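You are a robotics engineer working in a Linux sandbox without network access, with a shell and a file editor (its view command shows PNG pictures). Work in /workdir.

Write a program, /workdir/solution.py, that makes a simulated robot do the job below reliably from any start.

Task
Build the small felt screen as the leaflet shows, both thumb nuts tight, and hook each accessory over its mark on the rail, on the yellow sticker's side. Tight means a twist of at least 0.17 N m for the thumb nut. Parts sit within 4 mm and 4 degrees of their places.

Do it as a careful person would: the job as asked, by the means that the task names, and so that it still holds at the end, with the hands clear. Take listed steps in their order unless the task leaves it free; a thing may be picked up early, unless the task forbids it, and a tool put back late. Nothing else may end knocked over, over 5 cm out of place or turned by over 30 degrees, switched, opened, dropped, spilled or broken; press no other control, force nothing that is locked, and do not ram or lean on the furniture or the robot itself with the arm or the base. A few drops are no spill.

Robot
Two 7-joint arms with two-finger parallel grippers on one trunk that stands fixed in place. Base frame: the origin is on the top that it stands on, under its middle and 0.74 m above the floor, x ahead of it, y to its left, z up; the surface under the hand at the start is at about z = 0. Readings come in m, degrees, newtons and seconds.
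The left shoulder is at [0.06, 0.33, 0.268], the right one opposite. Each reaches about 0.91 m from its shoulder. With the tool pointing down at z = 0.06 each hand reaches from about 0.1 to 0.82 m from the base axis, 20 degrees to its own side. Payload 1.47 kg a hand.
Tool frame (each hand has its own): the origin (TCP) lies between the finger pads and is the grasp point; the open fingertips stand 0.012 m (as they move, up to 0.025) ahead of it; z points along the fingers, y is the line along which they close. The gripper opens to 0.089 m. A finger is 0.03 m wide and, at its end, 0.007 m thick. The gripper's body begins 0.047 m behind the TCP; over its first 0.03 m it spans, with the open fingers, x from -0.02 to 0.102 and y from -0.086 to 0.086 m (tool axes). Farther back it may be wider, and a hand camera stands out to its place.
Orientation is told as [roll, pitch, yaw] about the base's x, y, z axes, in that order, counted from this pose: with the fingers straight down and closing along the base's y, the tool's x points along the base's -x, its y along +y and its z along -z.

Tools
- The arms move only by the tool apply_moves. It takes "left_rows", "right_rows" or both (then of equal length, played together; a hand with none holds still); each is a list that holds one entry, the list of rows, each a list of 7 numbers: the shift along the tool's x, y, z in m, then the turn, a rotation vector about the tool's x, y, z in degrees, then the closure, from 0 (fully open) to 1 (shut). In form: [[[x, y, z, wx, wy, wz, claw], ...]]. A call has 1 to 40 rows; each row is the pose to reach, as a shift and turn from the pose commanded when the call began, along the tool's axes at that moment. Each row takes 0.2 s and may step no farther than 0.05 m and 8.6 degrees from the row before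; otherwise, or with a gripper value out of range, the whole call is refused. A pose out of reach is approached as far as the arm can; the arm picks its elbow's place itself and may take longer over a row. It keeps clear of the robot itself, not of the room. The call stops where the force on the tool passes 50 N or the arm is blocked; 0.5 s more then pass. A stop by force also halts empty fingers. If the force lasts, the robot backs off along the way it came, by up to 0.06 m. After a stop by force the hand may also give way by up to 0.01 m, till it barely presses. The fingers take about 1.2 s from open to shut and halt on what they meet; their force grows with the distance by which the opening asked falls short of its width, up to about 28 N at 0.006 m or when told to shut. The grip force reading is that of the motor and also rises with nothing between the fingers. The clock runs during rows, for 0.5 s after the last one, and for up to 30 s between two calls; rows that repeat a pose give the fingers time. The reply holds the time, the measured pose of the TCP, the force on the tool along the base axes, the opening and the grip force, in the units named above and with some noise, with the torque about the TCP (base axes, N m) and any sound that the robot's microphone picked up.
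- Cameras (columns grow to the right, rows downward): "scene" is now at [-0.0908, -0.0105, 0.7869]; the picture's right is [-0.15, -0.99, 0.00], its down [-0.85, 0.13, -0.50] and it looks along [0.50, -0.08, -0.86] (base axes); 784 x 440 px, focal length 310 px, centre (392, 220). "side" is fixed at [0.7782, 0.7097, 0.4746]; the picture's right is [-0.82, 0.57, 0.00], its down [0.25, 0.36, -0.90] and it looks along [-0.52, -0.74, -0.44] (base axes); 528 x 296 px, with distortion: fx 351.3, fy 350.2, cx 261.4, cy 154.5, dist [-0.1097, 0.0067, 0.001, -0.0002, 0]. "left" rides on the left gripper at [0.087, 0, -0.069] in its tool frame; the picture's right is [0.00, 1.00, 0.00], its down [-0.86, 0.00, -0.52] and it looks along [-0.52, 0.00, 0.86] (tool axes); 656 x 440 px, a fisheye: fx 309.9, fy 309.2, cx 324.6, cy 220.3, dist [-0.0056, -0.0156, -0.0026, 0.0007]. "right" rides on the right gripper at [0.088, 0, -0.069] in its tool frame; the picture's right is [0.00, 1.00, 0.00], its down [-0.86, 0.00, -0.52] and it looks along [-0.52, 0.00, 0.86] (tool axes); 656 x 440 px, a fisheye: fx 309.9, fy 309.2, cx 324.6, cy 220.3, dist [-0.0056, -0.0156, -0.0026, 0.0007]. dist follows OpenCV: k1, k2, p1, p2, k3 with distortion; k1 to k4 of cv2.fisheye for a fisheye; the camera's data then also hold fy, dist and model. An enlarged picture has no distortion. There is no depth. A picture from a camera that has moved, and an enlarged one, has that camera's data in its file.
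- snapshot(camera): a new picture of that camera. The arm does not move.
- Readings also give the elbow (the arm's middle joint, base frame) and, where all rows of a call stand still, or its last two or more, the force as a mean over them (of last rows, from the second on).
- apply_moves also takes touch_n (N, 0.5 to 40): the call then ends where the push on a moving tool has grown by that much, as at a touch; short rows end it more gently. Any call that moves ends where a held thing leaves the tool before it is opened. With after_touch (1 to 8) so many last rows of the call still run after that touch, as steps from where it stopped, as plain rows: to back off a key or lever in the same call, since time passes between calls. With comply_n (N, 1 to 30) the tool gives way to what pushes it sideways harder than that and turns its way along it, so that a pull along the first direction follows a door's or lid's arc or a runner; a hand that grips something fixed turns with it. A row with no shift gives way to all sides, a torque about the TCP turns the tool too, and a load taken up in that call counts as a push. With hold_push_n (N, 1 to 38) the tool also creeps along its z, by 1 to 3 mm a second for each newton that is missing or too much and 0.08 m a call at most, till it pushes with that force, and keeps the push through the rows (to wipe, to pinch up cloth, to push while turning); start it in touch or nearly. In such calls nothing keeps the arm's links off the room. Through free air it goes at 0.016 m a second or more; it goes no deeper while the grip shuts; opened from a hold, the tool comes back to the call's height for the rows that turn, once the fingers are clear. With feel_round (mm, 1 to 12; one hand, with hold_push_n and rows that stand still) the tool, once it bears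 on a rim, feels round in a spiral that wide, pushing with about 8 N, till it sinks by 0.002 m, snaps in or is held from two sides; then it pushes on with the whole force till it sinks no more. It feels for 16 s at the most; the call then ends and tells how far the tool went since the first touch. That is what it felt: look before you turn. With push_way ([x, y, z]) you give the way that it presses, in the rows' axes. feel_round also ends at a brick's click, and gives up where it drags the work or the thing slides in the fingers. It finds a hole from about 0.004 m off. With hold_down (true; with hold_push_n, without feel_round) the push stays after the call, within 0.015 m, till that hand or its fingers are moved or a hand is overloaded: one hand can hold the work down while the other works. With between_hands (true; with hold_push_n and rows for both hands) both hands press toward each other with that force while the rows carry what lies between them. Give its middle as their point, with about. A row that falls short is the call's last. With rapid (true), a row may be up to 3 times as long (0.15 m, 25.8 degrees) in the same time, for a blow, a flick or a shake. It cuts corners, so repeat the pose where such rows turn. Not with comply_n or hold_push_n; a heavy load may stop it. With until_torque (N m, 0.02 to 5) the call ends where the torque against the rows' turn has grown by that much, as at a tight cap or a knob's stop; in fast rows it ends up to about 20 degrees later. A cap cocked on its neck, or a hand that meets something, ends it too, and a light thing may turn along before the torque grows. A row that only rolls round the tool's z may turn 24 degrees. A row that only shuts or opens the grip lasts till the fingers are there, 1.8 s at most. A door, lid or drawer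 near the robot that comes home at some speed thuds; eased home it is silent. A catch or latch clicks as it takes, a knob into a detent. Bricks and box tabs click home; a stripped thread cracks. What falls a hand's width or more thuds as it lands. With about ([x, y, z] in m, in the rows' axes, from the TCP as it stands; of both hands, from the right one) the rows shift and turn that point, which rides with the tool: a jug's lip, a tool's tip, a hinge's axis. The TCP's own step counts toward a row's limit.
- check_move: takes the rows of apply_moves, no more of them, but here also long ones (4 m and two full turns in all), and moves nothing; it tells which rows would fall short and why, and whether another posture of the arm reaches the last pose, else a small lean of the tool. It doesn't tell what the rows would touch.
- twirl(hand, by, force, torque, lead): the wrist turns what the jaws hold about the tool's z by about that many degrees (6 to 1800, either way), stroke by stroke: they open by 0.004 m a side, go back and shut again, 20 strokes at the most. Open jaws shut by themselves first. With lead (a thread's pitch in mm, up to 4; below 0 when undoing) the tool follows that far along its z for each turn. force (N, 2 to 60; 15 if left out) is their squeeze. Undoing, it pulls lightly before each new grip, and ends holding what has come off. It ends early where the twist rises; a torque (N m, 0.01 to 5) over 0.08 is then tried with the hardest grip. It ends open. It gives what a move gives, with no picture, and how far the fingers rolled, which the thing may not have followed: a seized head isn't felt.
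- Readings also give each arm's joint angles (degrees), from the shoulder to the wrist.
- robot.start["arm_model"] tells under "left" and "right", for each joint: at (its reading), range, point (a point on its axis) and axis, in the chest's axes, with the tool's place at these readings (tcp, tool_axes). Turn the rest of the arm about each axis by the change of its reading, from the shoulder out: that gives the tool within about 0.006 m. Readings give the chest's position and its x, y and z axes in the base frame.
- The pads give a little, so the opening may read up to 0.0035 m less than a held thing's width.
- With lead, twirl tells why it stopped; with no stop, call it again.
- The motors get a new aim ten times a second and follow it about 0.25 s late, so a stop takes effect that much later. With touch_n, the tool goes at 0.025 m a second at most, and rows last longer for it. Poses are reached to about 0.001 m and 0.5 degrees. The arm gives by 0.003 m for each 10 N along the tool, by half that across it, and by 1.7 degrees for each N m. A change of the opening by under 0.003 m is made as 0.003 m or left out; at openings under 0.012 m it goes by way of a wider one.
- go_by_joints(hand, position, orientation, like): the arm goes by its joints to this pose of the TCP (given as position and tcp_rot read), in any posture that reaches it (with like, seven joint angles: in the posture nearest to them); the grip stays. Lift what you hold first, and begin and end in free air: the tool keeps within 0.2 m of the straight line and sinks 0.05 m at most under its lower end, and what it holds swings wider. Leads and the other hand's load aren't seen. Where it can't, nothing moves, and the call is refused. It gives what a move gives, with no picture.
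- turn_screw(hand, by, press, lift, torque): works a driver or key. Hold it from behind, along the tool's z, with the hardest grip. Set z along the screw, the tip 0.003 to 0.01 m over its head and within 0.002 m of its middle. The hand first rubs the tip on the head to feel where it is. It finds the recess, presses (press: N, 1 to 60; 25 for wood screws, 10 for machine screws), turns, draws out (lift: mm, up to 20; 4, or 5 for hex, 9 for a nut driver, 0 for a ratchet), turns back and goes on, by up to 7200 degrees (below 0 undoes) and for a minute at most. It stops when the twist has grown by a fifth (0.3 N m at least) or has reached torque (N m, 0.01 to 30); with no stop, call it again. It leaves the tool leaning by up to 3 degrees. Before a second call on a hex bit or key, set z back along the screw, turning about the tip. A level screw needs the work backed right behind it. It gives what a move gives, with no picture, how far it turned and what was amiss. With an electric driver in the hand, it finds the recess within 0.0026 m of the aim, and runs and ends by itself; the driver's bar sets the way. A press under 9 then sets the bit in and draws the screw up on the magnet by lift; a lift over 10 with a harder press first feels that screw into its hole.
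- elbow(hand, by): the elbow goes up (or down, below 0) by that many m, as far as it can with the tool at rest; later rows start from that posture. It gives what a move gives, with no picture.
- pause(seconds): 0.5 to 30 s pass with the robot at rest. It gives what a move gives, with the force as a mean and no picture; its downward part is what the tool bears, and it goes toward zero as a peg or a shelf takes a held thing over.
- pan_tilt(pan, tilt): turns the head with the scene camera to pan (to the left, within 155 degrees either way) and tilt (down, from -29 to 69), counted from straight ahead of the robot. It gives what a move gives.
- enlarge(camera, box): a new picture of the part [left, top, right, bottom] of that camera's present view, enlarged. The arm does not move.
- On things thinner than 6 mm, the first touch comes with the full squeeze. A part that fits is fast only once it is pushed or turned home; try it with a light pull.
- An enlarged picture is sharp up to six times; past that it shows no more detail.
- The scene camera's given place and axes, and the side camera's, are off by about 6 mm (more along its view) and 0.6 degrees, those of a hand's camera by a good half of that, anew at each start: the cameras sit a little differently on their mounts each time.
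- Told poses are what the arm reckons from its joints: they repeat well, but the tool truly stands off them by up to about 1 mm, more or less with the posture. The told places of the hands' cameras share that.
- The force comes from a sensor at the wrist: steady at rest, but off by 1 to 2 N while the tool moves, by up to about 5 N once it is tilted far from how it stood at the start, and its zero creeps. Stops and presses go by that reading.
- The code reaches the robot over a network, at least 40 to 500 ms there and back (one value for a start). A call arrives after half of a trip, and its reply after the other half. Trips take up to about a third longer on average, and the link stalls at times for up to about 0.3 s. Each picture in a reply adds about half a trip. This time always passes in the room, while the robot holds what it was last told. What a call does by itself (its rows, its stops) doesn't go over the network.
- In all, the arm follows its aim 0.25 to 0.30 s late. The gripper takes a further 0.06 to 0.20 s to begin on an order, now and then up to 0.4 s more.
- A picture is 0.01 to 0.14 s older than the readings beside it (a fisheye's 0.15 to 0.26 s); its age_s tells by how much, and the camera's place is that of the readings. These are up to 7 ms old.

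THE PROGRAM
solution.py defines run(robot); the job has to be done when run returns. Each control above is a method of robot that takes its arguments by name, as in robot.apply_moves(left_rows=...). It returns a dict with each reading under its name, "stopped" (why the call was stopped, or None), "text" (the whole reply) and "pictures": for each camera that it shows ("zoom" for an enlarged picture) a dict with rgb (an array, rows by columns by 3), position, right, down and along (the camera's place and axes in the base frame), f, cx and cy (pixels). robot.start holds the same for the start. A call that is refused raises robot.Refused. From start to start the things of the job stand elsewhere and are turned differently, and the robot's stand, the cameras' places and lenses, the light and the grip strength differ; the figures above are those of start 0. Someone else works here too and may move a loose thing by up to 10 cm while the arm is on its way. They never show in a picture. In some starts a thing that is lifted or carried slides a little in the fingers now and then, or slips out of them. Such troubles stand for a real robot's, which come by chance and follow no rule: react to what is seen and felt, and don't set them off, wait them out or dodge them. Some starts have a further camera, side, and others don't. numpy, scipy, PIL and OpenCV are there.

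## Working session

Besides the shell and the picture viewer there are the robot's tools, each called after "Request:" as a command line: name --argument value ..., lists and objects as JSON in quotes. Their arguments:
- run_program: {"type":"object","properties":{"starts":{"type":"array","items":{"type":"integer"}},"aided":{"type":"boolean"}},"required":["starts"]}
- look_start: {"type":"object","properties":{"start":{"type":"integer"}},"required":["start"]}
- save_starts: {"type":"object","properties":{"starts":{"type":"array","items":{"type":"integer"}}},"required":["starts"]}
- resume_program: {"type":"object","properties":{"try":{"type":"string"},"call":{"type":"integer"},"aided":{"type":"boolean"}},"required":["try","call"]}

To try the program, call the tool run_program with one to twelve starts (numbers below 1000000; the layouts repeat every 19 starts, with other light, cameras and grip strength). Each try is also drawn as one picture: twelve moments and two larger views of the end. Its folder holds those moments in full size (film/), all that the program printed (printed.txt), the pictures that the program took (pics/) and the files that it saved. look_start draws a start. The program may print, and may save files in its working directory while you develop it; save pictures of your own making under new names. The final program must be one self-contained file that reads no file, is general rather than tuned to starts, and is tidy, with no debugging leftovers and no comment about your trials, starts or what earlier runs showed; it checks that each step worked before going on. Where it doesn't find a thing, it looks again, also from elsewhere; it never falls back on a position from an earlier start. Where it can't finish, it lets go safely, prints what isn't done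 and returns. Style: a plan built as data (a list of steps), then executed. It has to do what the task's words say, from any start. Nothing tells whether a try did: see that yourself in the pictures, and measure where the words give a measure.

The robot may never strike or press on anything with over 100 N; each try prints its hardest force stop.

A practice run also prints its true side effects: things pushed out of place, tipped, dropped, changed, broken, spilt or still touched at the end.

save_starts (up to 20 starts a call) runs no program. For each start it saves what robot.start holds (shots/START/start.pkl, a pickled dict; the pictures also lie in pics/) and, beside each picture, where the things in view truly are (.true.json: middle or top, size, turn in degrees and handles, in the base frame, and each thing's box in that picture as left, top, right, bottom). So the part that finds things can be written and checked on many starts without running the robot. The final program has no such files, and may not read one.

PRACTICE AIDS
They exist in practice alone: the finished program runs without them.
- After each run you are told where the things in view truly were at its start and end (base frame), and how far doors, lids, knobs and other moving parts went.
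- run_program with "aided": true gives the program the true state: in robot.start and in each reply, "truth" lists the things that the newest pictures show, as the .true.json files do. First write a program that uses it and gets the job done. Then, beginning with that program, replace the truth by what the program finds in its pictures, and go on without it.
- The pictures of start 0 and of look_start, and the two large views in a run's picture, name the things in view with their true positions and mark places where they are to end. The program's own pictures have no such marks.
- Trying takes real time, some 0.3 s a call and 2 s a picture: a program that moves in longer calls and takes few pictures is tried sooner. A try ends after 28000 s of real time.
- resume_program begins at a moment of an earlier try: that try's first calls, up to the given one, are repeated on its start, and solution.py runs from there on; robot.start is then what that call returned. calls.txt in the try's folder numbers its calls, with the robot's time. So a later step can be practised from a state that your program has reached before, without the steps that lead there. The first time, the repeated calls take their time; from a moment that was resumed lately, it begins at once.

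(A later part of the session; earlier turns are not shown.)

```bash
cd /workdir; cat dev/src/60_hands.py
```

```text
# ---------------------------------------------------------------- picking up and putting down

HELD_FAST = (1, 0.4, 0.2, 0.3, 0.15, 0.3)
HELD_LOOSE = (2, 0.6, 3, 0.6, 3, 0.6)


@dataclass
class Choice:
    """Which arm takes which thing by which grip, and where to: into the screen if fitting, else onto the table."""
    cost: float = np.inf
    thing: Thing = None
    arm: Arm = None
    grip: Grip = None
    goal: np.ndarray = None
    fitting: bool = False


def cheapest(choices):
    return min(choices, key=lambda choice: choice.cost, default=Choice())


class Handler(Bench):
    """Chooses grips, takes things up and sets them down."""

    def __init__(self, robot):
        super().__init__(robot)
        self.failures = collections.defaultdict(list)
        self.last_try = None

    def effort(self, arm, pose, opening, obstacles, rise=0.05):
        """How awkward it is for the arm to come down to this pose; infinite where it can't."""
        stops = []
        for height in np.linspace(0, rise, int(rise / 0.1) + 2):
            postures = arm.chain.postures(raised(pose, height))
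            if not len(postures):
                return np.inf
            stops.append(min(postures, key=lambda posture: lengths(posture - stops[-1])) if stops else postures[0])
        way = np.vstack([np.linspace(a, b, 4) for a, b in zip(stops, stops[1:])])
        gap = self.clearance(arm, way, obstacles, opening, loaded=False)
        if gap < 1 * MM or np.abs(np.diff(stops, axis=0)).max() > 60:
            return np.inf
        barred = self.is_barred(arm, [pose, raised(pose, rise)])
        swivel, bend, roll = np.abs(way[:, 2]).max(), way[:, 3], np.abs(way[:, 6]).max()
        return (max(0, 14 - gap / MM) / 3 + swivel / 60 + max(0, bend.max() - 163) / 8 + max(0, 80 - bend.min()) / 25
                + max(0, roll - 145) / 30 + 12 * barred)

    def choose(self, thing, pose, goals, fitting):
        """The easiest way to take the thing from the pose to one of the goals, which all lie alike."""
        if not goals:
            return Choice()
        obstacles = self.obstacles([thing])
        rise = self.free_height(carry(goals[0], thing.shape.skin), obstacles) + 20 * MM
        best, efforts = Choice(), {}

        def effort(arm, hand, opening, rise):
            key = arm, (hand.round(4) + 0.0).tobytes(), opening
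            if key not in efforts:
                efforts[key] = self.effort(arm, hand, opening, obstacles, rise)
            return efforts[key]

        for (cost, grip), arm in itertools.product(thing.usable_grips([pose, goals[0]], fitting), self.arms):
            cost += self.grudge(thing, arm, pose @ grip.pose)
            if fitting and "nut" in thing.name and not self.may_roll(arm, goals[0]):
                cost += 10
            if cost < best.cost:
                cost += effort(arm, pose @ grip.pose, grip.opening, self.hover_height(thing, pose, grip))
            for goal in goals:
                if cost < best.cost:
                    total = cost + effort(arm, goal @ grip.pose, grip.opening, rise)
                    best = cheapest([best, Choice(total, thing, arm, grip, goal, fitting)])
        return best

    def may_roll(self, arm, pose):
        """Whether the hand's camera can swing round over the pose without nearing the other arm's base."""
        return lengths((pose[:3, 3] - self.other(arm).chain.shoulder)[:2]) > 0.24

    @staticmethod
    def hover_height(thing, pose, grip):
        """How far above its grip the hand is clear of the thing."""
        return carry(pose, thing.shape.corners())[:, 2].max() + 50 * MM - (pose @ grip.pose)[2, 3]

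    def grudge(self, thing, arm, hand):
        """What speaks against a hand's pose: that the same or a similar one has failed."""
        return sum(0.8 + 3 * max(0, 1 - gap_between(hand, failed)[1] / 40)
                   for failed in self.failures[thing, arm])

    def close_views(self, arm, thing, yaw):
        aside = 0.3 * (len(thing.sights) > 1)
        return [self.look(arm, point, yaw, 0.2, 0.07, aside) for point in carry(thing.pose, thing.sights)]

    def update(self, thing, rating, pose):
        """Takes over a pose that the pictures confirm; else the thing counts as lost."""
        if rating < 0.35:
            raise self.lose(thing, "is not where it was")
        thing.pose = pose

    def take(self, choice):
        """Looks at the thing from near by, grips it and lifts it clear."""
        thing, arm, grip = choice.thing, choice.arm, choice.grip
        self.last_try = thing, arm, thing.pose @ grip.pose
        log("TAKE", thing.name, arm.side, choice.cost, show(grip.pose))  #D
        self.park(self.other(arm))
        arm.open_to(grip.opening)
        pictures = self.close_views(arm, thing, heading(thing.pose @ grip.pose @ FINGERS_DOWN))
        self.update(thing, *self.best_match(pictures, thing.shape, thing.pose, 20 * MM, 12 * thing.shows_yaw(thing.pose)))
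        self.travel(arm, raised(thing.pose @ grip.pose, self.hover_height(thing, thing.pose, grip)))
        picture = arm.photograph(self.covers, carry(thing.pose @ grip.pose, (0, 0, 0.015)), 50 * MM)
        pose = fit([picture], thing.shape, thing.pose, (1, 1, 0.4, 0.1, 0.1, 0.3), 2 * MM)
        dump("last look", picture, (thing.shape, pose))  #D
        log("last look", rate([picture], thing.shape, pose), show(inverse(thing.pose) @ pose), off_truth(thing, pose))  #D
        self.update(thing, rate([picture], thing.shape, pose), pose)
        self.regroup(thing, {}, frame())
        self.grasp(arm, thing, grip)
        self.withdraw(arm)

    @staticmethod
    def grasp(arm, thing, grip):
        """Goes the last bit to the thing and shuts the fingers on it."""
        thing.lost = True
        arm.reach(thing.pose @ grip.pose, 4 * MM, touch_n=6)
        arm.open_to(0)
        if not -4.5 * MM < arm.width - grip.width < 2 * MM:
            raise Setback(f"the grip on the {thing.name} failed")
        thing.lost = False
        arm.load, arm.hold, arm.berths = thing, inverse(arm.pose) @ thing.pose, [thing.pose]
        arm.hold[1, 3] = inverse(grip.pose)[1, 3]
        DEBUG["lifted"] = arm.reply.get("t", 0)  #D

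    def check_hold(self, arm, pictures):
        """Measures how the load sits in the fingers; it may have slid down or swung in them.

        A panel is squashed by the grip and seen edge on, so only its sideways place shows.
        """
        thing, held, pinch = arm.load, arm.pose @ arm.hold, arm.pose @ frame(z=0.015)

        def sag(pose):
            return np.abs(carry(pose - held, thing.shape.corners())[:, 2]).max()

        if "panel" in thing.name:
            shape, pose = panel_shape("plain", min(arm.width / MM, 9)), held
            shape.members = thing.shape.members
        else:
            shape = thing.shape
            poses = [fit(pictures, shape, raised(held, -drop * MM), HELD_LOOSE, 2.5 * MM, pinch) for drop in (0, 4, 8, 12)]
            pose = max(poses, key=lambda pose: rate(pictures, shape, pose) - 8 * sag(pose))
        loose = pose  #D
        if sag(pose) < 2 * MM:
            pose = fit(pictures, shape, held, HELD_FAST, 2.5 * MM, pinch)
        else: log("NOTE slide", thing.name, arm.reply.get("t", 0) - DEBUG["lifted"], show(inverse(held) @ pose), off_truth(thing, pose))  #D
        log("hold", rate(pictures, shape, pose), show(inverse(held) @ pose), "sag", sag(loose) * 1e3, off_truth(thing, pose).lower() if "panel" in thing.name else off_truth(thing, pose))  #D
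        for picture in pictures: dump("hold", picture, (shape, pose))  #D
        arm.hold = inverse(arm.pose) @ pose

    @staticmethod
    def free_height(points, obstacles):
        """How far the points have to rise to be clear of the obstacles."""
        heights = np.arange(30 * MM, 0.2, 10 * MM)
        return next((height for height in heights if obstacles.distance(points + (0, 0, height)) > 20 * MM), 0.2)

    def withdraw(self, arm):
        """Lifts the hand straight up till it is clear, or its load is."""
        skin = carry(arm.hold, arm.load.shape.skin) if arm.load else gripper_shape(round(arm.width, 3)).skin
        arm.move(raised(arm.aim, self.free_height(carry(arm.pose, skin), self.obstacles())), 5 * MM)

    def release(self, arm):
        """Lets go of what is between the fingers and lifts the hand clear."""
        if arm.load:
            arm.load.pose, arm.load = arm.pose @ arm.hold, None
        if arm.closure == 1:
            arm.open_to(arm.width + 12 * MM)
        self.withdraw(arm)

    def free_spots(self, thing, rest, near, extra):
        """Poses for the thing on the table amid the other things, the roomiest and nearest first."""
        obstacles = self.obstacles([thing], extra)
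        corners = [carry(other.pose, other.shape.corners())[:, :2] for other in self.standing([self.things["leaflet"]])]
        columns = np.array([(-0.04, 0), *(arm.chain.shoulder[:2] for arm in self.arms)])
        amid = Delaunay(np.vstack([*corners, columns]))
        centred, spots = shifted(rest, carry(rest, thing.shape.middle) * (-1, -1, 0)), []
        for x, y, yaw in itertools.product(np.arange(0.14, 0.6, 0.03), np.arange(-0.6, 0.6, 0.03), range(0, 360, 45)):
            pose = frame(x, y, 0, yaw) @ centred
            if amid.find_simplex(carry(pose, thing.shape.corners())[:, :2]).min() >= 0:
                gap = obstacles.distance(carry(pose, thing.shape.skin[::3]))
                cramped = max(0, 0.26 - lengths(columns - (x, y)).min())
                if gap > 20 * MM:
                    spots.append((lengths((x, y) - near[:2]) + 8 * max(0, 0.07 - gap) + 8 * cramped, pose))
        return [pose for _, pose in sorted(spots, key=lambda spot: spot[0])]

    def set_down(self, arm, spot):
        """Stands the load on the table; it has to be looked at again before it is taken."""
        thing = arm.load
        arm.berths.append(spot)
        self.travel(arm, raised(spot @ inverse(arm.hold), 40 * MM))
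        self.check_hold(arm, [arm.photograph(self.covers)])
        arm.move(raised(spot @ inverse(arm.hold), 12 * MM), 4 * MM, touch_n=4)
        if not arm.move(raised(arm.aim, -22 * MM), 1 * MM, rest=0, touch_n=3):
            raise Setback(f"the {thing.name} does not reach the table")
        log("set down", thing.name, show(inverse(spot) @ arm.pose @ arm.hold), arm.force)  #D
        self.release(arm)
        thing.pose, thing.lost = spot, True

    def meetings(self, giver, taker):
        """Grips for the taker that are nearer to the load's top than the giver's, each with a pose
        of the load in the air at which both hands lean down toward it."""
        thing, held = giver.load, inverse(giver.hold)
        hand = Obstacles().add_thing(gripper_shape(round(giver.width, 3)), held)
        for rest in thing.rests:
            for _, grip in thing.usable_grips([rest]):
                up, across = -held[:3, 2] - grip.pose[:3, 2], held[:3, 2] - grip.pose[:3, 2]
                skin = carry(grip.pose, gripper_shape(grip.opening).skin)
                if not 0.5 < lengths(across) < 1.5 or hand.distance(skin) < 20 * MM:
                    continue
                up, across = up / lengths(up), across / lengths(across) * np.sign(taker.chain.shoulder[1])
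                turned = frame()
                turned[:3, :3] = np.cross(across, up), across, up
                turned[:3, 3] = -carry(turned, (held + grip.pose)[:3, 3] / 2)
                for x, yaw in itertools.product((0.36, 0.28, 0.44), (0, 30, -30)):
                    yield grip, frame(x, 0, 0.36, yaw) @ turned

    def hand_over(self, giver):
        """Passes the load to the other hand if that gets it more nearly upright. Gives the arm that has it."""
        taker, thing, obstacles = self.other(giver), giver.load, self.obstacles()
        for grip, pose in self.meetings(giver, taker):
            if (self.effort(giver, pose @ inverse(giver.hold), giver.width, obstacles) < 4
                    and self.effort(taker, pose @ grip.pose, grip.opening, obstacles) < 4):
                break
        else:
            return giver
        self.travel(giver, pose @ inverse(giver.hold))
        taker.open_to(grip.opening)
        self.travel(taker, pose @ grip.pose @ frame(z=-0.07))
        picture = taker.photograph(giver.hand_and_load)
        thing.pose = fit([picture], thing.shape, giver.pose @ giver.hold, (2, 3, 3, 1, 2, 1), 8 * MM,
                         pose @ frame(*thing.shape.middle))
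        dump("meeting", picture, (thing.shape, thing.pose))  #D
        log("meeting", rate([picture], thing.shape, thing.pose), show(inverse(giver.pose @ giver.hold) @ thing.pose), off_truth(thing, thing.pose))  #D
        try:
            self.grasp(taker, thing, grip)
            taker.berths = []
        finally:
            leaver = giver if taker.load else taker
            leaver.load = None
            leaver.open_to(min(leaver.width + 13 * MM, FULL_OPENING))
            leaver.move(leaver.aim @ frame(z=-0.07), 8 * MM)
            self.park(leaver)
        return taker
```

```bash
cd /workdir; cat dev/src/70_job.py; cat dev/src/80_run.py
```

```text
# ---------------------------------------------------------------- setting the parts into the screen

POST_TOP, RAIL_TOP, STUD_TOP = 165 * MM, 179 * MM, 188 * MM
ACROSS = [(0, 0), (0, 1), (0, -1), (0, 2), (0, -2)]
AROUND = [(0, 0), *((1.8 * np.cos(angle), 1.8 * np.sin(angle)) for angle in np.arange(6) * np.pi / 3)]
NUT_OPENING = 37 * MM
TIGHT = 0.25


def on_screen(x, z):
    """A pose in the plane of the screen, from mm along the foot and above the table."""
    return frame(x * MM, 12.5 * MM, z * MM)


class Fitter(Handler):
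    """The ways in which parts go in. Each takes the arm that holds the part over its place, that
    place in the foot's axes and the kind of part that it goes onto. built maps the parts that
    are in to their places."""

    def __init__(self, robot):
        super().__init__(robot)
        self.built = self.group_of(self.things["foot"])

    @property
    def foot(self):
        return self.things["foot"].pose

    def locate_foot(self, pictures, pivot):
        """Brings the screen's pose up to date."""
        shape = self.things["foot"].shape
        guesses = [level(self.foot) @ frame(x * MM, y * MM) for x, y in ((0, 0), (0, 4), (0, -4), (4, 0), (-4, 0))]
        pose = best_fit(pictures, shape, guesses, (2, 2, 0.6, 0.08, 0.08, 0.2), 3 * MM, pivot)
        log("screen", rate(pictures, shape, pose), show(inverse(self.foot @ pivot) @ pose @ pivot), "z", (pose @ pivot - pivot)[2, 3] * 1e3)  #D
        dump("screen", pictures[0], (shape, pose))  #D
        if rate(pictures, shape, pose) < 0.45:
            pose = max(pose, self.best_match(pictures, shape, level(self.foot), 25 * MM, 6)[1],
                       key=lambda pose: rate(pictures, shape, pose))
        if rate(pictures, shape, pose) < 0.25:
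            self.things["foot"].lost = True
            raise Mishap("the screen is not where it was")
        self.set_group(self.built, pose)

    def leanings(self):
        """The foot's pose as it seems from above when the posts stand upright or lean in their sockets."""
        socket = on_screen(0, 20)
        return [self.foot @ socket @ frame(roll=lean) @ inverse(socket) for lean in (0, -1, 1)]

    def site(self, pictures, onto, mouths):
        """The foot's pose as told by the parts round the mouths (poses in its axes), which have a little play."""
        pivot = frame(*np.mean([mouth[:3, 3] for mouth in mouths], axis=0))
        self.locate_foot(pictures, pivot)
        if onto == "foot":
            return self.foot
        shape = self.group_shape({name: place for name, place in self.built.items() if onto in name and (
            onto == "rail" or any(abs(place[0, 3] - mouth[0, 3]) < 0.02 for mouth in mouths))})
        if onto == "post" and "rail" in self.built:
            shape = shape.above(RAIL_TOP)
        pose = best_fit(pictures, shape, self.leanings(), (1.3, 1.1, 0.3, 0.4, 0.25, 0.4), 2.5 * MM, pivot)
        log("site", rate(pictures, shape, pose), show(inverse(self.foot @ pivot) @ pose @ pivot))  #D
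        dump("site", pictures[0], (shape, pose))  #D
        return frame(*(pose @ pivot)[:3, 3], heading(pose)) @ inverse(pivot)

    def measure(self, arm, onto, mouths):
        """Looks at the load and at the mouths that it has to enter, and gives their site."""
        pictures = [arm.photograph(self.covers, (self.foot @ mouth)[:3, 3], 45 * MM) for mouth in mouths]
        pictures.append(arm.photograph(self.covers))
        self.check_hold(arm, pictures)
        return self.site(pictures, onto, mouths)

    def line_up(self, arm, place, onto, mouth, heights):
        """Comes down over the place by stages, measuring at each; gives what measure gives."""
        site = self.foot
        for height in heights:
            arm.steer(raised(site @ place, height) @ inverse(arm.hold), arm.hold[:3, 3], 4 * MM, touch_n=5)
            site = self.measure(arm, onto, [frame(*place[:2, 3], mouth)])
        return site

    def press_home(self, arm, goal, force=4, slack=2.5 * MM):
        """Lowers the load till it bears, and tells whether it then is as low as the goal."""
        def left_over():
            return (arm.pose @ arm.hold - goal)[2, 3]

        arm.move(raised(arm.aim, -left_over() - 4 * MM), 1 * MM, rest=0, touch_n=force)
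        log("home", show(inverse(goal) @ arm.pose @ arm.hold), arm.force, bool(arm.reply["stopped"]))  #D
        if slack < left_over() < slack + 9 * MM:
            self.check_hold(arm, [arm.photograph(self.covers)])
        return left_over() < slack

    def straighten(self, arm, goal, place):
        """Moves the seated load from the goal to its place on the foot, which sets leaning posts upright;
        along the foot, where the pictures tell less, only half the way. Gives its new goal."""
        goal = shifted(goal, self.foot[:3, :3] @ ((place - inverse(self.foot) @ goal)[:3, 3] * (0.5, 1, 0)))
        arm.move(shifted(arm.aim, (goal - arm.pose @ arm.hold)[:3, 3] * (1, 1, 0)), 1 * MM, touch_n=6)
        log("straighten", (inverse(self.foot) @ goal - place)[:2, 3] * 1e3, (inverse(self.foot) @ arm.pose @ arm.hold - place)[:2, 3] * 1e3, arm.force)  #D
        return goal

    def feel_in(self, arm, goal, slack=2.5 * MM):
        """Lowers the load into its opening, feeling round where it bears on the rim."""
        for width in (2, 3, 4, None):
            if self.press_home(arm, goal, 4 if width == 2 else 7, slack):
                return
            if width:
                arm.play(np.zeros((3, 6)), hold_push_n=8, feel_round=width)
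                log("felt", arm.reply.get("the %s tool went since the first touch" % arm.side))  #D
        raise Setback(f"the {arm.load.name} does not go in")

    def peck(self, arm, pose, point, offsets):
        """Lowers the load's point into an opening whose mouth it touches at the pose, trying
        one offset (mm, in the foot's axes) after the other. Gives the shift that let it in."""
        point = carry(arm.hold, point)
        for offset in offsets:
            shift = self.foot[:3, :2] @ offset * MM
            arm.steer(raised(shifted(pose, shift), 2.5 * MM) @ inverse(arm.hold), point, rest=3, touch_n=3)
            free, above = arm.force[2], arm.aim
            for step in range(1, 7):
                arm.move(raised(above, -1.1 * MM * step), rest=3)
                if arm.force[2] - free > 0.6:
                    break
            log("peck", offset, "at", (carry(arm.pose, point) - carry(pose @ inverse(arm.hold), point)) @ self.foot[:3, :3] * 1e3, arm.force[2] - free, arm.reply[arm.side + "_torque"])  #D
            if arm.force[2] - free <= 0.6:
                return shift
            arm.reach(above, 2 * MM)
        raise Setback(f"the {arm.load.name} does not go in")

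    def look_past(self, arm, place, mouth):
        """Holds a long part beside the posts, so that it doesn't hide them, and measures there."""
        ahead = np.sign((place @ inverse(arm.hold))[0, 0])
        for along, across in itertools.product((0.08, 0.03, -0.02), np.array([0.05, -0.05]) * np.sign(self.foot[0, 1])):
            hand = self.foot @ frame(ahead * along, across, STUD_TOP + 25 * MM) @ level(place) @ inverse(arm.hold)
            if any(gap > 8 * MM for _, gap, _ in self.routes(arm, hand)):
                self.travel(arm, hand)
                return self.measure(arm, "post", [on_screen(side * 150, mouth / MM) for side in (ahead, -ahead)])
        raise Setback(f"the {arm.side} hand's camera cannot see the posts")

    def level_on(self, arm, perch):
        """Presses a long part lightly onto the posts, which levels it and tells how high it hangs."""
        arm.reach(raised(perch, 38 * MM) @ inverse(arm.hold), 8 * MM)
        arm.move(raised(perch, 16 * MM) @ inverse(arm.hold), 3 * MM, touch_n=4)
        touched = arm.move(raised(perch, -5 * MM) @ inverse(arm.hold), 1 * MM, rest=0, touch_n=5)
        held = arm.pose @ arm.hold
        log("NOTE " * int(abs(held[2, 3] - perch[2, 3]) > 2 * MM) + "perch", show(inverse(perch) @ held), arm.force, bool(touched))  #D
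        if not touched:
            raise Setback(f"the {arm.load.name} does not bear on the posts")
        arm.hold = inverse(arm.pose) @ level(held, perch[2, 3])
        arm.rise(9 * MM, 3 * MM)

    def lower_by_ends(self, arm, place, mouth, perch, half, inset, offsets):
        """Brings a long part down between or onto the posts, slanted so that one end goes in
        before the other. Shifted by perch, it would bear on both. Gives its pose when it is home."""
        site = self.look_past(arm, place, mouth)
        entry = site @ level(place, mouth)
        self.level_on(arm, entry @ perch)
        near = np.sign(inverse(arm.hold)[0, 0])
        end = np.array([near * half, 0, 0])
        slant = frame(*end) @ frame(pitch=near * 1.8) @ frame(*-end)
        self.peck(arm, entry @ frame(-near * inset) @ slant, end, offsets)
        second = entry @ frame(0.6 * near * inset) @ slant
        shift = self.peck(arm, raised(second, entry[2, 3] - carry(second, -end)[2]), -end, offsets)
        arm.reach(raised(shifted(entry, shift / 2), -9 * MM) @ inverse(arm.hold), 1 * MM, touch_n=5)
        return site @ place

    def plant(self, arm, place, onto):
        """Sets a post into its socket."""
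        goal = self.line_up(arm, place, onto, 32 * MM, (50 * MM, 33 * MM)) @ place
        arm.steer(raised(goal, 24.5 * MM) @ inverse(arm.hold), arm.hold[:3, 3], touch_n=4)
        self.feel_in(arm, goal)

    def slide_in(self, arm, place, _):
        """Slides a panel down the posts' grooves."""
        goal = self.lower_by_ends(arm, place, POST_TOP, frame(y=7 * MM), 0.142, 2 * MM, ACROSS)
        arm.move(raised(goal, 8 * MM) @ inverse(arm.hold), 3 * MM, touch_n=6)
        if not self.press_home(arm, goal):
            raise Setback(f"the {arm.load.name} sticks")

    def lay_on(self, arm, place, _):
        """Lays the rail over the posts' studs."""
        goal = self.lower_by_ends(arm, place, STUD_TOP, frame(10 * MM), 0.15, 0, AROUND)
        if not self.press_home(arm, goal, slack=4 * MM):
            raise Setback("the rail sticks")
        self.straighten(arm, goal, place)

    def screw_on(self, arm, place, onto):
        """Sets a thumb nut on its stud, runs it down and tightens it."""
        goal = self.line_up(arm, place, onto, STUD_TOP, (40 * MM, 29 * MM)) @ place
        for offset in AROUND:
            over = shifted(raised(goal, 12 * MM), self.foot[:3, :2] @ offset * MM)
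            arm.steer(over @ inverse(arm.hold), arm.hold[:3, 3], touch_n=3)
            if self.press_home(arm, goal, slack=7.5 * MM):
                return self.tighten(arm, self.straighten(arm, goal, place))
            arm.rise(3 * MM, 2 * MM)
        raise Setback(f"the {arm.load.name} does not go onto the stud")

    def tighten(self, arm, goal):
        """Turns the nut till it is tight. One that binds too early, or never, is undone again."""
        nut, rolled = arm.load, 0.0
        nut.pose, arm.load = goal, None
        while rolled < 3000:
            stopped = arm.call("twirl", hand=arm.side, by=1800, torque=TIGHT, lead=1.0) or ""
            turn = arm.reply.get("fingers rolled", 0.0)
            rolled += turn
            arm.closure = 1 - NUT_OPENING / FULL_OPENING
            log("twirl", rolled, stopped, show(inverse(nut.pose) @ arm.pose @ FINGERS_DOWN), arm.width)  #D
            if "torque" in stopped and rolled > 1000:
                return
            if "torque" in stopped or turn < 60:
                break
            arm.move(frame(*goal[:2, 3], arm.pose[2, 3], heading(arm.pose @ FINGERS_DOWN)) @ FINGERS_DOWN, 1 * MM)
        while rolled > 0 and arm.width > NUT_OPENING - 9 * MM:
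            arm.call("twirl", hand=arm.side, by=-1800, lead=-1.0)
            rolled -= max(abs(arm.reply.get("fingers rolled", 0.0)), 200)
        arm.open_to(NUT_OPENING)
        nut.lost = True
        raise Setback(f"the {nut.name} does not run down the thread")

    def hook_on(self, arm, place, onto):
        """Hangs an accessory on the rail: its back goes against the rail, then its hook down over it."""
        clear = STUD_TOP + 12 * MM - place[2, 3]
        site = self.line_up(arm, place @ frame(y=-8 * MM), onto, RAIL_TOP, (clear, 40 * MM))
        goal = site @ place
        arm.reach(raised(goal @ frame(y=-4 * MM), 21 * MM) @ inverse(arm.hold), 3 * MM, touch_n=4)
        for push in (1.3 * MM, 2.6 * MM, 0):
            arm.move(raised(goal @ frame(y=push), 19 * MM) @ inverse(arm.hold), 1 * MM, rest=2)
            log("against", arm.force)  #D
            if self.press_home(arm, goal, slack=4 * MM):
                self.straighten(arm, goal, place)
                return
            arm.rise(5 * MM, 2 * MM)
        raise Setback(f"the {arm.load.name} does not go over the rail")


# ---------------------------------------------------------------- the job

@dataclass
class Step:
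    """A kind of part, the way it goes in, its place on the foot, and the kind of part it goes onto."""
    part: str
    method: object
    place: np.ndarray
    onto: str

    def __str__(self):
        return f"{self.part} at {self.place[0, 3] / MM:+.0f} mm along the foot"


PLAN = [
    Step("post", Fitter.plant, on_screen(-150, 10), "foot"),
    Step("post", Fitter.plant, on_screen(150, 10), "foot"),
    Step("grey panel", Fitter.slide_in, on_screen(0, 32), "post"),
    Step("blue panel", Fitter.slide_in, on_screen(0, 98), "post"),
    Step("rail", Fitter.lay_on, on_screen(0, 165), "post"),
    Step("nut", Fitter.screw_on, on_screen(-150, 179), "post"),
    Step("nut", Fitter.screw_on, on_screen(150, 179), "post"),
    Step("card pocket", Fitter.hook_on, on_screen(-32, 114), "rail"),
    Step("pen cup", Fitter.hook_on, on_screen(-96, 89), "rail"),
    Step("headset hook", Fitter.hook_on, on_screen(96, 109), "rail"),
    Step("clip dish", Fitter.hook_on, on_screen(32, 129), "rail"),
]
ATTEMPTS = 7


class Builder(Fitter):
    """Carries out steps, and sets things right after a setback."""

    def parts_for(self, step):
        return [thing for thing in self.things.values()
                if thing.name.endswith(step.part) and thing.name not in self.built]

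    def goals(self, step, thing):
        return [self.foot @ step.place @ frame(yaw=turn) for turn in thing.turns]

    def finished_screen(self):
        return [(thing.shape, self.foot @ step.place) for step in PLAN for thing in self.parts_for(step)[:1]]

    def find_again(self, group):
        """Looks for a lost group and, if it has come apart, for each of its members."""
        members = [self.things[name] for name in group]
        if self.locate(group, members[0].rests if len(members) == 1 else [frame()]) or group is self.built:
            return
        for thing in members if len(members) > 1 else []:
            self.regroup(thing, {}, frame())
            self.locate(self.group_of(thing), thing.rests)
        for thing in members:
            thing.lost &= bool(thing.grips)

    def find_lost(self, step):
        """Looks for what is lost, and gives the parts that would do for the step."""
        for group in list(self.groups):
            if self.things[leader(group)].lost:
                self.find_again(group)
        if self.things["foot"].lost:
            raise Mishap("the screen is not to be seen")
        things = [thing for thing in self.parts_for(step) if not thing.lost]
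        if not things:
            raise Mishap(f"the {step.part} is not to be seen")
        return things

    def put_aside(self, arm):
        """Sets the load on a free spot of the table, as nearly upright as the grip allows."""
        obstacles = self.obstacles()
        for rest in arm.load.rests:
            if tilt(rest @ inverse(arm.hold)) > 110:
                for spot in self.free_spots(arm.load, rest, arm.pose[:3, 3], self.finished_screen())[:400]:
                    if self.effort(arm, spot @ inverse(arm.hold), arm.width + 13 * MM, obstacles) < 3:
                        return self.set_down(arm, spot)
        raise Setback(f"there is no room to put the {arm.load.name} down")

    def is_handy(self, step, thing, spot, grips):
        """Whether it is easy to fit the thing from the spot or, if it lies there, to take it by one of the grips."""
        if tilt(spot) < 1:
            return self.choose(thing, spot, self.goals(step, thing), True).cost < 4
        obstacles = self.obstacles([thing])
        return any(self.effort(arm, spot @ grip.pose, grip.opening, obstacles) < 2 for grip in grips for arm in self.arms)

    def detour(self, step, thing):
        """The easiest way to move the thing to a handy spot, and as nearly upright as one move allows."""
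        middle = (thing.pose + self.foot @ step.place)[:3, 3] / 2
        for rest in thing.rests:
            if tilt(rest) < tilt(thing.pose) + 20 and thing.usable_grips([thing.pose, rest]):
                onward = [grip for better in thing.rests if tilt(better) < tilt(rest) - 30
                          for _, grip in thing.usable_grips([rest, better])[:4]]
                spots = (spot for spot in self.free_spots(thing, rest, middle, self.finished_screen())[:180:3]
                         if self.is_handy(step, thing, spot, onward))
                choice = self.choose(thing, thing.pose, list(itertools.islice(spots, 12)), False)
                if choice.arm:
                    return choice
        return Choice()

    def easiest(self, step, things):
        """The easiest next move for one of the things: to its place, or first to a better spot."""
        direct = cheapest(self.choose(thing, thing.pose, self.goals(step, thing), True) for thing in things)
        detour = cheapest(self.detour(step, thing) for thing in things if direct.cost > 6)
        return cheapest([direct, replace(detour, cost=detour.cost + 4)])

    def clearings(self, step, things):
        """Ways to move a later step's part off one of the things, each with the cost of what follows."""
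        for later in PLAN:
            for other in self.parts_for(later):
                if later.part != step.part and not other.lost and any(
                        lengths((other.pose - thing.pose)[:2, 3]) < 0.16 for thing in things):
                    pose, other.pose = other.pose, None
                    rest = self.easiest(step, things).cost
                    other.pose = pose
                    move = self.detour(later, other) if rest < np.inf else Choice()
                    yield replace(move, cost=move.cost + rest + 1)

    def fetch(self, step):
        """Takes the step's part, and gives the arm that holds it. A part that can't be fitted with
        any grip that reaches it is first freed, set down elsewhere or turned upright."""
        for _ in range(6):
            things = self.find_lost(step)
            choice = self.easiest(step, things)
            if choice.cost > 11:
                choice = cheapest([choice, *self.clearings(step, things)])
            if choice.arm:
                self.take(choice)
                if choice.fitting:
                    return choice.arm
                self.set_down(choice.arm, choice.goal)
            else:
                lift = cheapest(self.choose(thing, thing.pose, [raised(thing.pose, 0.1)], False)
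                                for thing in things if tilt(thing.pose) > 45)
                if not lift.arm:
                    break
                self.take(lift)
                self.put_aside(self.hand_over(lift.arm))
        raise Setback(f"the {step.part} is out of reach")

    def confirm(self, arm, thing, step):
        """Checks by picture that the part sits at its place, in doubt also from another side,
        and counts it as built if so. Only what hangs on the rail is free to sit a little off."""
        self.regroup(thing, self.built, step.place)
        thing.pose, yaw, pictures = self.foot @ step.place, heading(arm.pose @ FINGERS_DOWN), []
        sight, hangs = frame(*thing.sights.mean(0)), step.onto == "rail"
        for turn in (0, 90):
            pictures += self.close_views(arm, thing, yaw + turn) + [arm.photograph(self.covers)]
            site = self.site(pictures, "rail" if hangs else "foot", [step.place @ sight])
            places = [foot @ step.place for foot in ([site] if hangs else self.leanings())]
            pose = best_fit(pictures, thing.shape, places, (2, 2, 0.5, 3, 0.3, 1), 4 * MM, sight)
            offset = lengths(carry(pose - places[0], sight[:3, 3]))
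            log("CONFIRM", thing.name, likeness(pictures, thing.shape, pose), offset * 1e3, show(inverse(places[0] @ sight) @ pose @ sight))  #D
            for picture in pictures[:-1]: dump("confirm", picture, (thing.shape, pose))  #D
            if likeness(pictures, thing.shape, pose) > 0.35 and not (hangs and offset > 3 * MM):
                return
        raise self.lose(thing, "does not sit at its place")

    def attempt(self, step, tries):
        arm = next((arm for arm in self.arms if arm.load), None)
        if arm and (tries % 2 == 0 or self.things["foot"].lost or tilt(inverse(arm.hold)) < 149):
            self.put_aside(arm)
            arm = None
        arm = arm or self.fetch(step)
        thing, obstacles = arm.load, self.obstacles()
        rise = self.free_height(carry(self.foot @ step.place, thing.shape.skin), obstacles)
        goal = min(self.goals(step, thing), key=lambda goal: self.effort(
            arm, goal @ inverse(arm.hold), arm.width + 13 * MM, obstacles, rise + 20 * MM))
        arm.berths.append(goal)
        self.travel(arm, raised(goal @ inverse(arm.hold), rise))
        step.method(self, arm, inverse(self.foot) @ goal, step.onto)
        self.release(arm)
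        self.confirm(arm, thing, step)

    def back_off(self):
        """Lifts a hand that is low clear, with its load if it has one."""
        for arm in self.arms:
            if arm.pose[2, 3] < 0.3 or (arm.closure == 1 and not arm.load):
                (self.withdraw if arm.load else self.release)(arm)

    def perform(self, step):
        """Tries a step till it works, and tells whether it did."""
        for tries in range(ATTEMPTS):
            try:
                if tries:
                    self.back_off()
                self.attempt(step, tries)
                return True
            except Setback as setback:
                print(f"{step}: {setback}")
                log("SETBACK", str(step), str(setback))  #D
                if self.last_try and not isinstance(setback, Mishap):
                    thing, arm, hand = self.last_try
                    self.failures[thing, arm].append(hand)
        return False

    def finish(self):
        """Frees both hands and takes them out of the way."""
        for arm in self.arms:
            for action in (self.free_hand, self.park):
                try:
                    action(arm)
                except Setback as setback:
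                    print(setback)

    def free_hand(self, arm):
        if arm.load:
            self.withdraw(arm)
            self.put_aside(arm)
        elif arm.pose[2, 3] < 0.3:
            self.release(arm)


def run(robot):
    builder, to_do = Builder(robot), list(PLAN)
    try:
        builder.survey()
        while to_do and builder.perform(to_do[0]):
            to_do.pop(0)
    except Setback as setback:
        print(setback)
    builder.finish()
    for step in to_do:
        print(f"not done: {step}")
```

```bash
cd /workdir; cat dev/debug.py | head -120; cat dev/x4.py; cat dev/lg.sh; ls runs/041_start59 | grep -v dbg_ | head -30; tail -30 runs/041_start59/printed.txt | cut -c1-250
```

```text
DEBUG = {"n": 0, "robot": None, "pics": True}
def overlay(picture, items, gamma=0.7):
    im = (255 * np.clip(picture.rgb / picture.white.mean() * 0.7, 0, 1) ** gamma).astype(np.uint8)[:, :, ::-1].copy()
    for k, (shape, pose) in enumerate(items):
        pts, off, lev, dis, _ = picture.match_edges(shape, pose, 1.2 * MM)
        slack = max(0.5 * MM, 0.8 * picture.pixel_size(pose[:3, 3]))
        for u, o, d in zip(picture.project(pts), off, dis):
            cv2.circle(im, (int(u[0] * 16), int(u[1] * 16)), 14, (0, 200, 0) if abs(o) < slack and d > .25 else (0, 0, 255), -1, cv2.LINE_AA, 4)
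    return im
def dump(tag, picture, *items):
    DEBUG["n"] += 1
    if DEBUG["pics"]:
        cv2.imwrite("dbg_%03d_%s.jpg" % (DEBUG["n"], tag.replace(" ", "_")), overlay(picture, items), [1, 88])
def show(pose):
    e = Rotation.from_matrix(pose[:3, :3]).as_euler("xyz", degrees=True)
    return "(%.1f %.1f %.1f | %.2f %.2f %.2f)" % (*(pose[:3, 3] * 1e3), *e)
def log(*a, level=1):
    a = [float(x) if isinstance(x, np.floating) else x for x in a]
    if level <= DEBUG.get("level", 2):
        print(*[(np.round(x, 4 if np.ndim(x) == 0 and abs(x) < .1 else 2).tolist() if isinstance(x, (np.ndarray, float, np.floating, tuple)) else x) for x in a], file=open('log.txt', 'a'))


class Counting:
    """dev: counts calls so that a checkpoint knows its call number"""
    def __init__(self, robot, n=0):
        self._r, self.n = robot, n
        self.start, self.Refused = robot.start, robot.Refused
    def __getattr__(self, name):
        f = getattr(self._r, name)
        def call(**k):
            self.n += 1
            r = f(**k)
            watch(r, self.n)
            return r
        return call
def checkpoint(b, tag):
    import pickle
    state = dict(n=b.robot.n, things={k: t.pose for k, t in b.things.items()},
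                 arms=[dict(mount=a.mount, aim=a.aim, closure=a.closure, hold=a.hold, load=a.load and a.load.name, reply={k: v for k, v in a.reply.items() if k not in ("pictures",)}) for a in b.arms],
                 start=DEBUG["start"], groups=b.groups, lost={k: t.lost for k, t in b.things.items()})
    pickle.dump(state, open("ck_%s.pkl" % tag.replace(" ", "_"), "wb")); log("CHECKPOINT", tag, "call", b.robot.n)
def begin(cls, robot):
    """dev: a fresh worker, or one restored from /workdir/dev/resume.txt"""
    import pickle, os
    path = open("/workdir/dev/resume.txt").read().strip() if os.path.exists("/workdir/dev/resume.txt") else ""
    r = Counting(robot)
    if not path:
        DEBUG["start"] = robot.start
        return cls(r), False
    st = pickle.load(open("/workdir/" + path, "rb"))
    r.start = DEBUG["start"] = st["start"]; r.n = st["n"]
    b = cls(r)
    for k, p in st["things"].items(): b.things[k].pose = p
    for a, d in zip(b.arms, st["arms"]):
        a.read(d["reply"]); a.mount, a.aim, a.closure, a.hold = d["mount"], d["aim"], d["closure"], d["hold"]
        a.load = d["load"] and b.things[d["load"]]
    b.groups = st["groups"]; b.built = b.group_of(b.things["foot"])
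    for k, v in st["lost"].items(): b.things[k].lost = v
    return b, True


def watch(r, n):
    """dev: logs every change of a true pose that comes with a picture"""
    if not r.get("pictures"): return
    seen = DEBUG.setdefault("seen", {})
    DEBUG["last"] = r.get("truth") or []
    for t in r.get("truth") or []:
        if t["name"] == "leaflet" and DEBUG["n"]: continue
        old = seen.setdefault(t["name"], [])
        now = np.r_[np.array(t["centre"]) * 1e3, t["yaw"], t["tilt"]]
        if not any(np.abs(now - o)[:3].max() < 1.5 and abs(wrap(now[3] - o[3])) < 1.5 + 999 * ("nut" in t["name"]) and abs(now[4] - o[4]) < 1.5 for o in old):
            log("  TRUE" if len(old) < 1 + ("post" in t["name"][-4:] or "nut" in t["name"]) else " TRUE", t["name"], now.astype(int), "call", n)
            old.append(now)


def evaluate(b):
    r = b.robot
    if not DEBUG["start"].get("truth"): return
    found = []
    for camera in ("scene", "left", "right"):
        if camera == "scene": r.pan_tilt(pan=0, tilt=58)
        for t in r.snapshot(camera=camera).get("truth") or []:
            if not any(t["name"] == o["name"] and t["centre"] == o["centre"] for o in found): found.append(t)
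    foot = next(t for t in found if t["name"] == "screen foot")
    base = frame(*foot["centre"][:2], 0, foot["yaw"])
    if b.foot is not None and abs(wrap(heading(b.foot) - foot["yaw"])) < 1: base = frame(*foot["centre"][:2], 0, heading(b.foot))
    want = {"grooved post": (150, 12.5, 99), "grey felt panel": (0, 12.5, 65), "blue felt panel": (0, 12.5, 131), "top rail": (0, 12.5, 172), "thumb nut": (150, 12.5, 190),
            "pen cup": (-96, -8, 135.5), "card pocket": (-32, -3, 148), "clip dish": (32, -11, 155.5), "headset hook": (96, -11.5, 145.5)}
    out, count = [], 0
    for t in found:
        if t["name"] in want:
            c = carry(inverse(base), t["centre"]) * 1e3
            w = np.array(want[t["name"]], float)
            if w[0] == 150: w[0] *= np.sign(c[0])
            yaw = wrap(t["yaw"] - foot["yaw"])
            yaw = 0 if "nut" in t["name"] else yaw if w[1] < 0 else wrap(2 * yaw) / 2
            d = c - w
            good = np.linalg.norm(d) < 4 and abs(yaw) < 4 and t["tilt"] <= 4
            count += good
            out.append("%s%s %.0f,%.0f,%.0f y%.0f t%.0f" % ("" if good else "BAD ", t["name"].split()[-1 if "panel" not in t["name"] else 0], *d, yaw, t["tilt"]))
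    log("EVAL", "%d/11" % count, "; ".join(out))


def off_truth(thing, pose):
    """dev: truth minus estimate of the thing's middle, in its own axes"""
    corners = thing.shape.corners()
    middle = carry(pose, (corners.min(0) + corners.max(0)) / 2)
    word = thing.name.split()[0 if "panel" in thing.name else -1]
    near = sorted((t for t in DEBUG.get("last", []) if word in t["name"] and "holder" not in t["name"]), key=lambda t: lengths(t["centre"] - middle))
    if not near: return ""
    d = (near[0]["centre"] - middle) @ pose[:3, :3] * 1e3
    return "%strue-est %.1f %.1f %.1f tilt %d/%.1f" % ("OFF " * int(np.abs(d).max() > 2.5), *d, near[0]["tilt"], np.degrees(np.arccos(min(1, pose[2, 2]))))


def stash(tag, picture, **more):
    """dev: keeps a picture with its calibrated camera for offline work"""
    import pickle
    data = dict(rgb=picture.rgb.astype(np.uint8), f=picture.focal[0], fy=picture.focal[1], cx=picture.centre[0] + .5, cy=picture.centre[1] + .5)
    if picture.fisheye is not None: data.update(model="fisheye", dist=picture.fisheye)
    hand = picture.covers()[0]
def run(robot):
    b, resumed = begin(Builder, robot)
    watch(robot.start, 0)
    try:
        if not resumed:
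            b.survey(); checkpoint(b, "survey")
        for k, step in enumerate(PLAN):
            if k < len(b.built) - 1: continue
            if not b.perform(step): break
            checkpoint(b, "step%d" % k)
        else:
            for arm in b.arms: b.park(arm)
    except Setback as e:
        log("SETBACK final", str(e))
    evaluate(b)
#!/bin/bash
# usage: lg.sh run [from-pattern]
f=$(ls -d /workdir/runs/$1* | head -1)/log.txt
grep -vE "^  |^travel " $f | sed -E 's/stopped in row ([0-9]+) \((left|right) hand\): /STOP\1 /; s/the force on the tool changed by as much as was asked.*/touch/; s/; the commanded pose is now the measured one//; s/, /,/g' | sed -n "/${2:-.}/,\$p" | cut -c1-${3:-220}
calls.txt
ck_step0.pkl
ck_step1.pkl
ck_step10.pkl
ck_step2.pkl
ck_step3.pkl
ck_step4.pkl
ck_step5.pkl
ck_step6.pkl
ck_step7.pkl
ck_step8.pkl
ck_step9.pkl
ck_survey.pkl
film
film.png
log.txt
pics
printed.txt
solution.py
stash.pkl
blue panel at +0 mm along the foot: the blue panel does not bear on the posts
```

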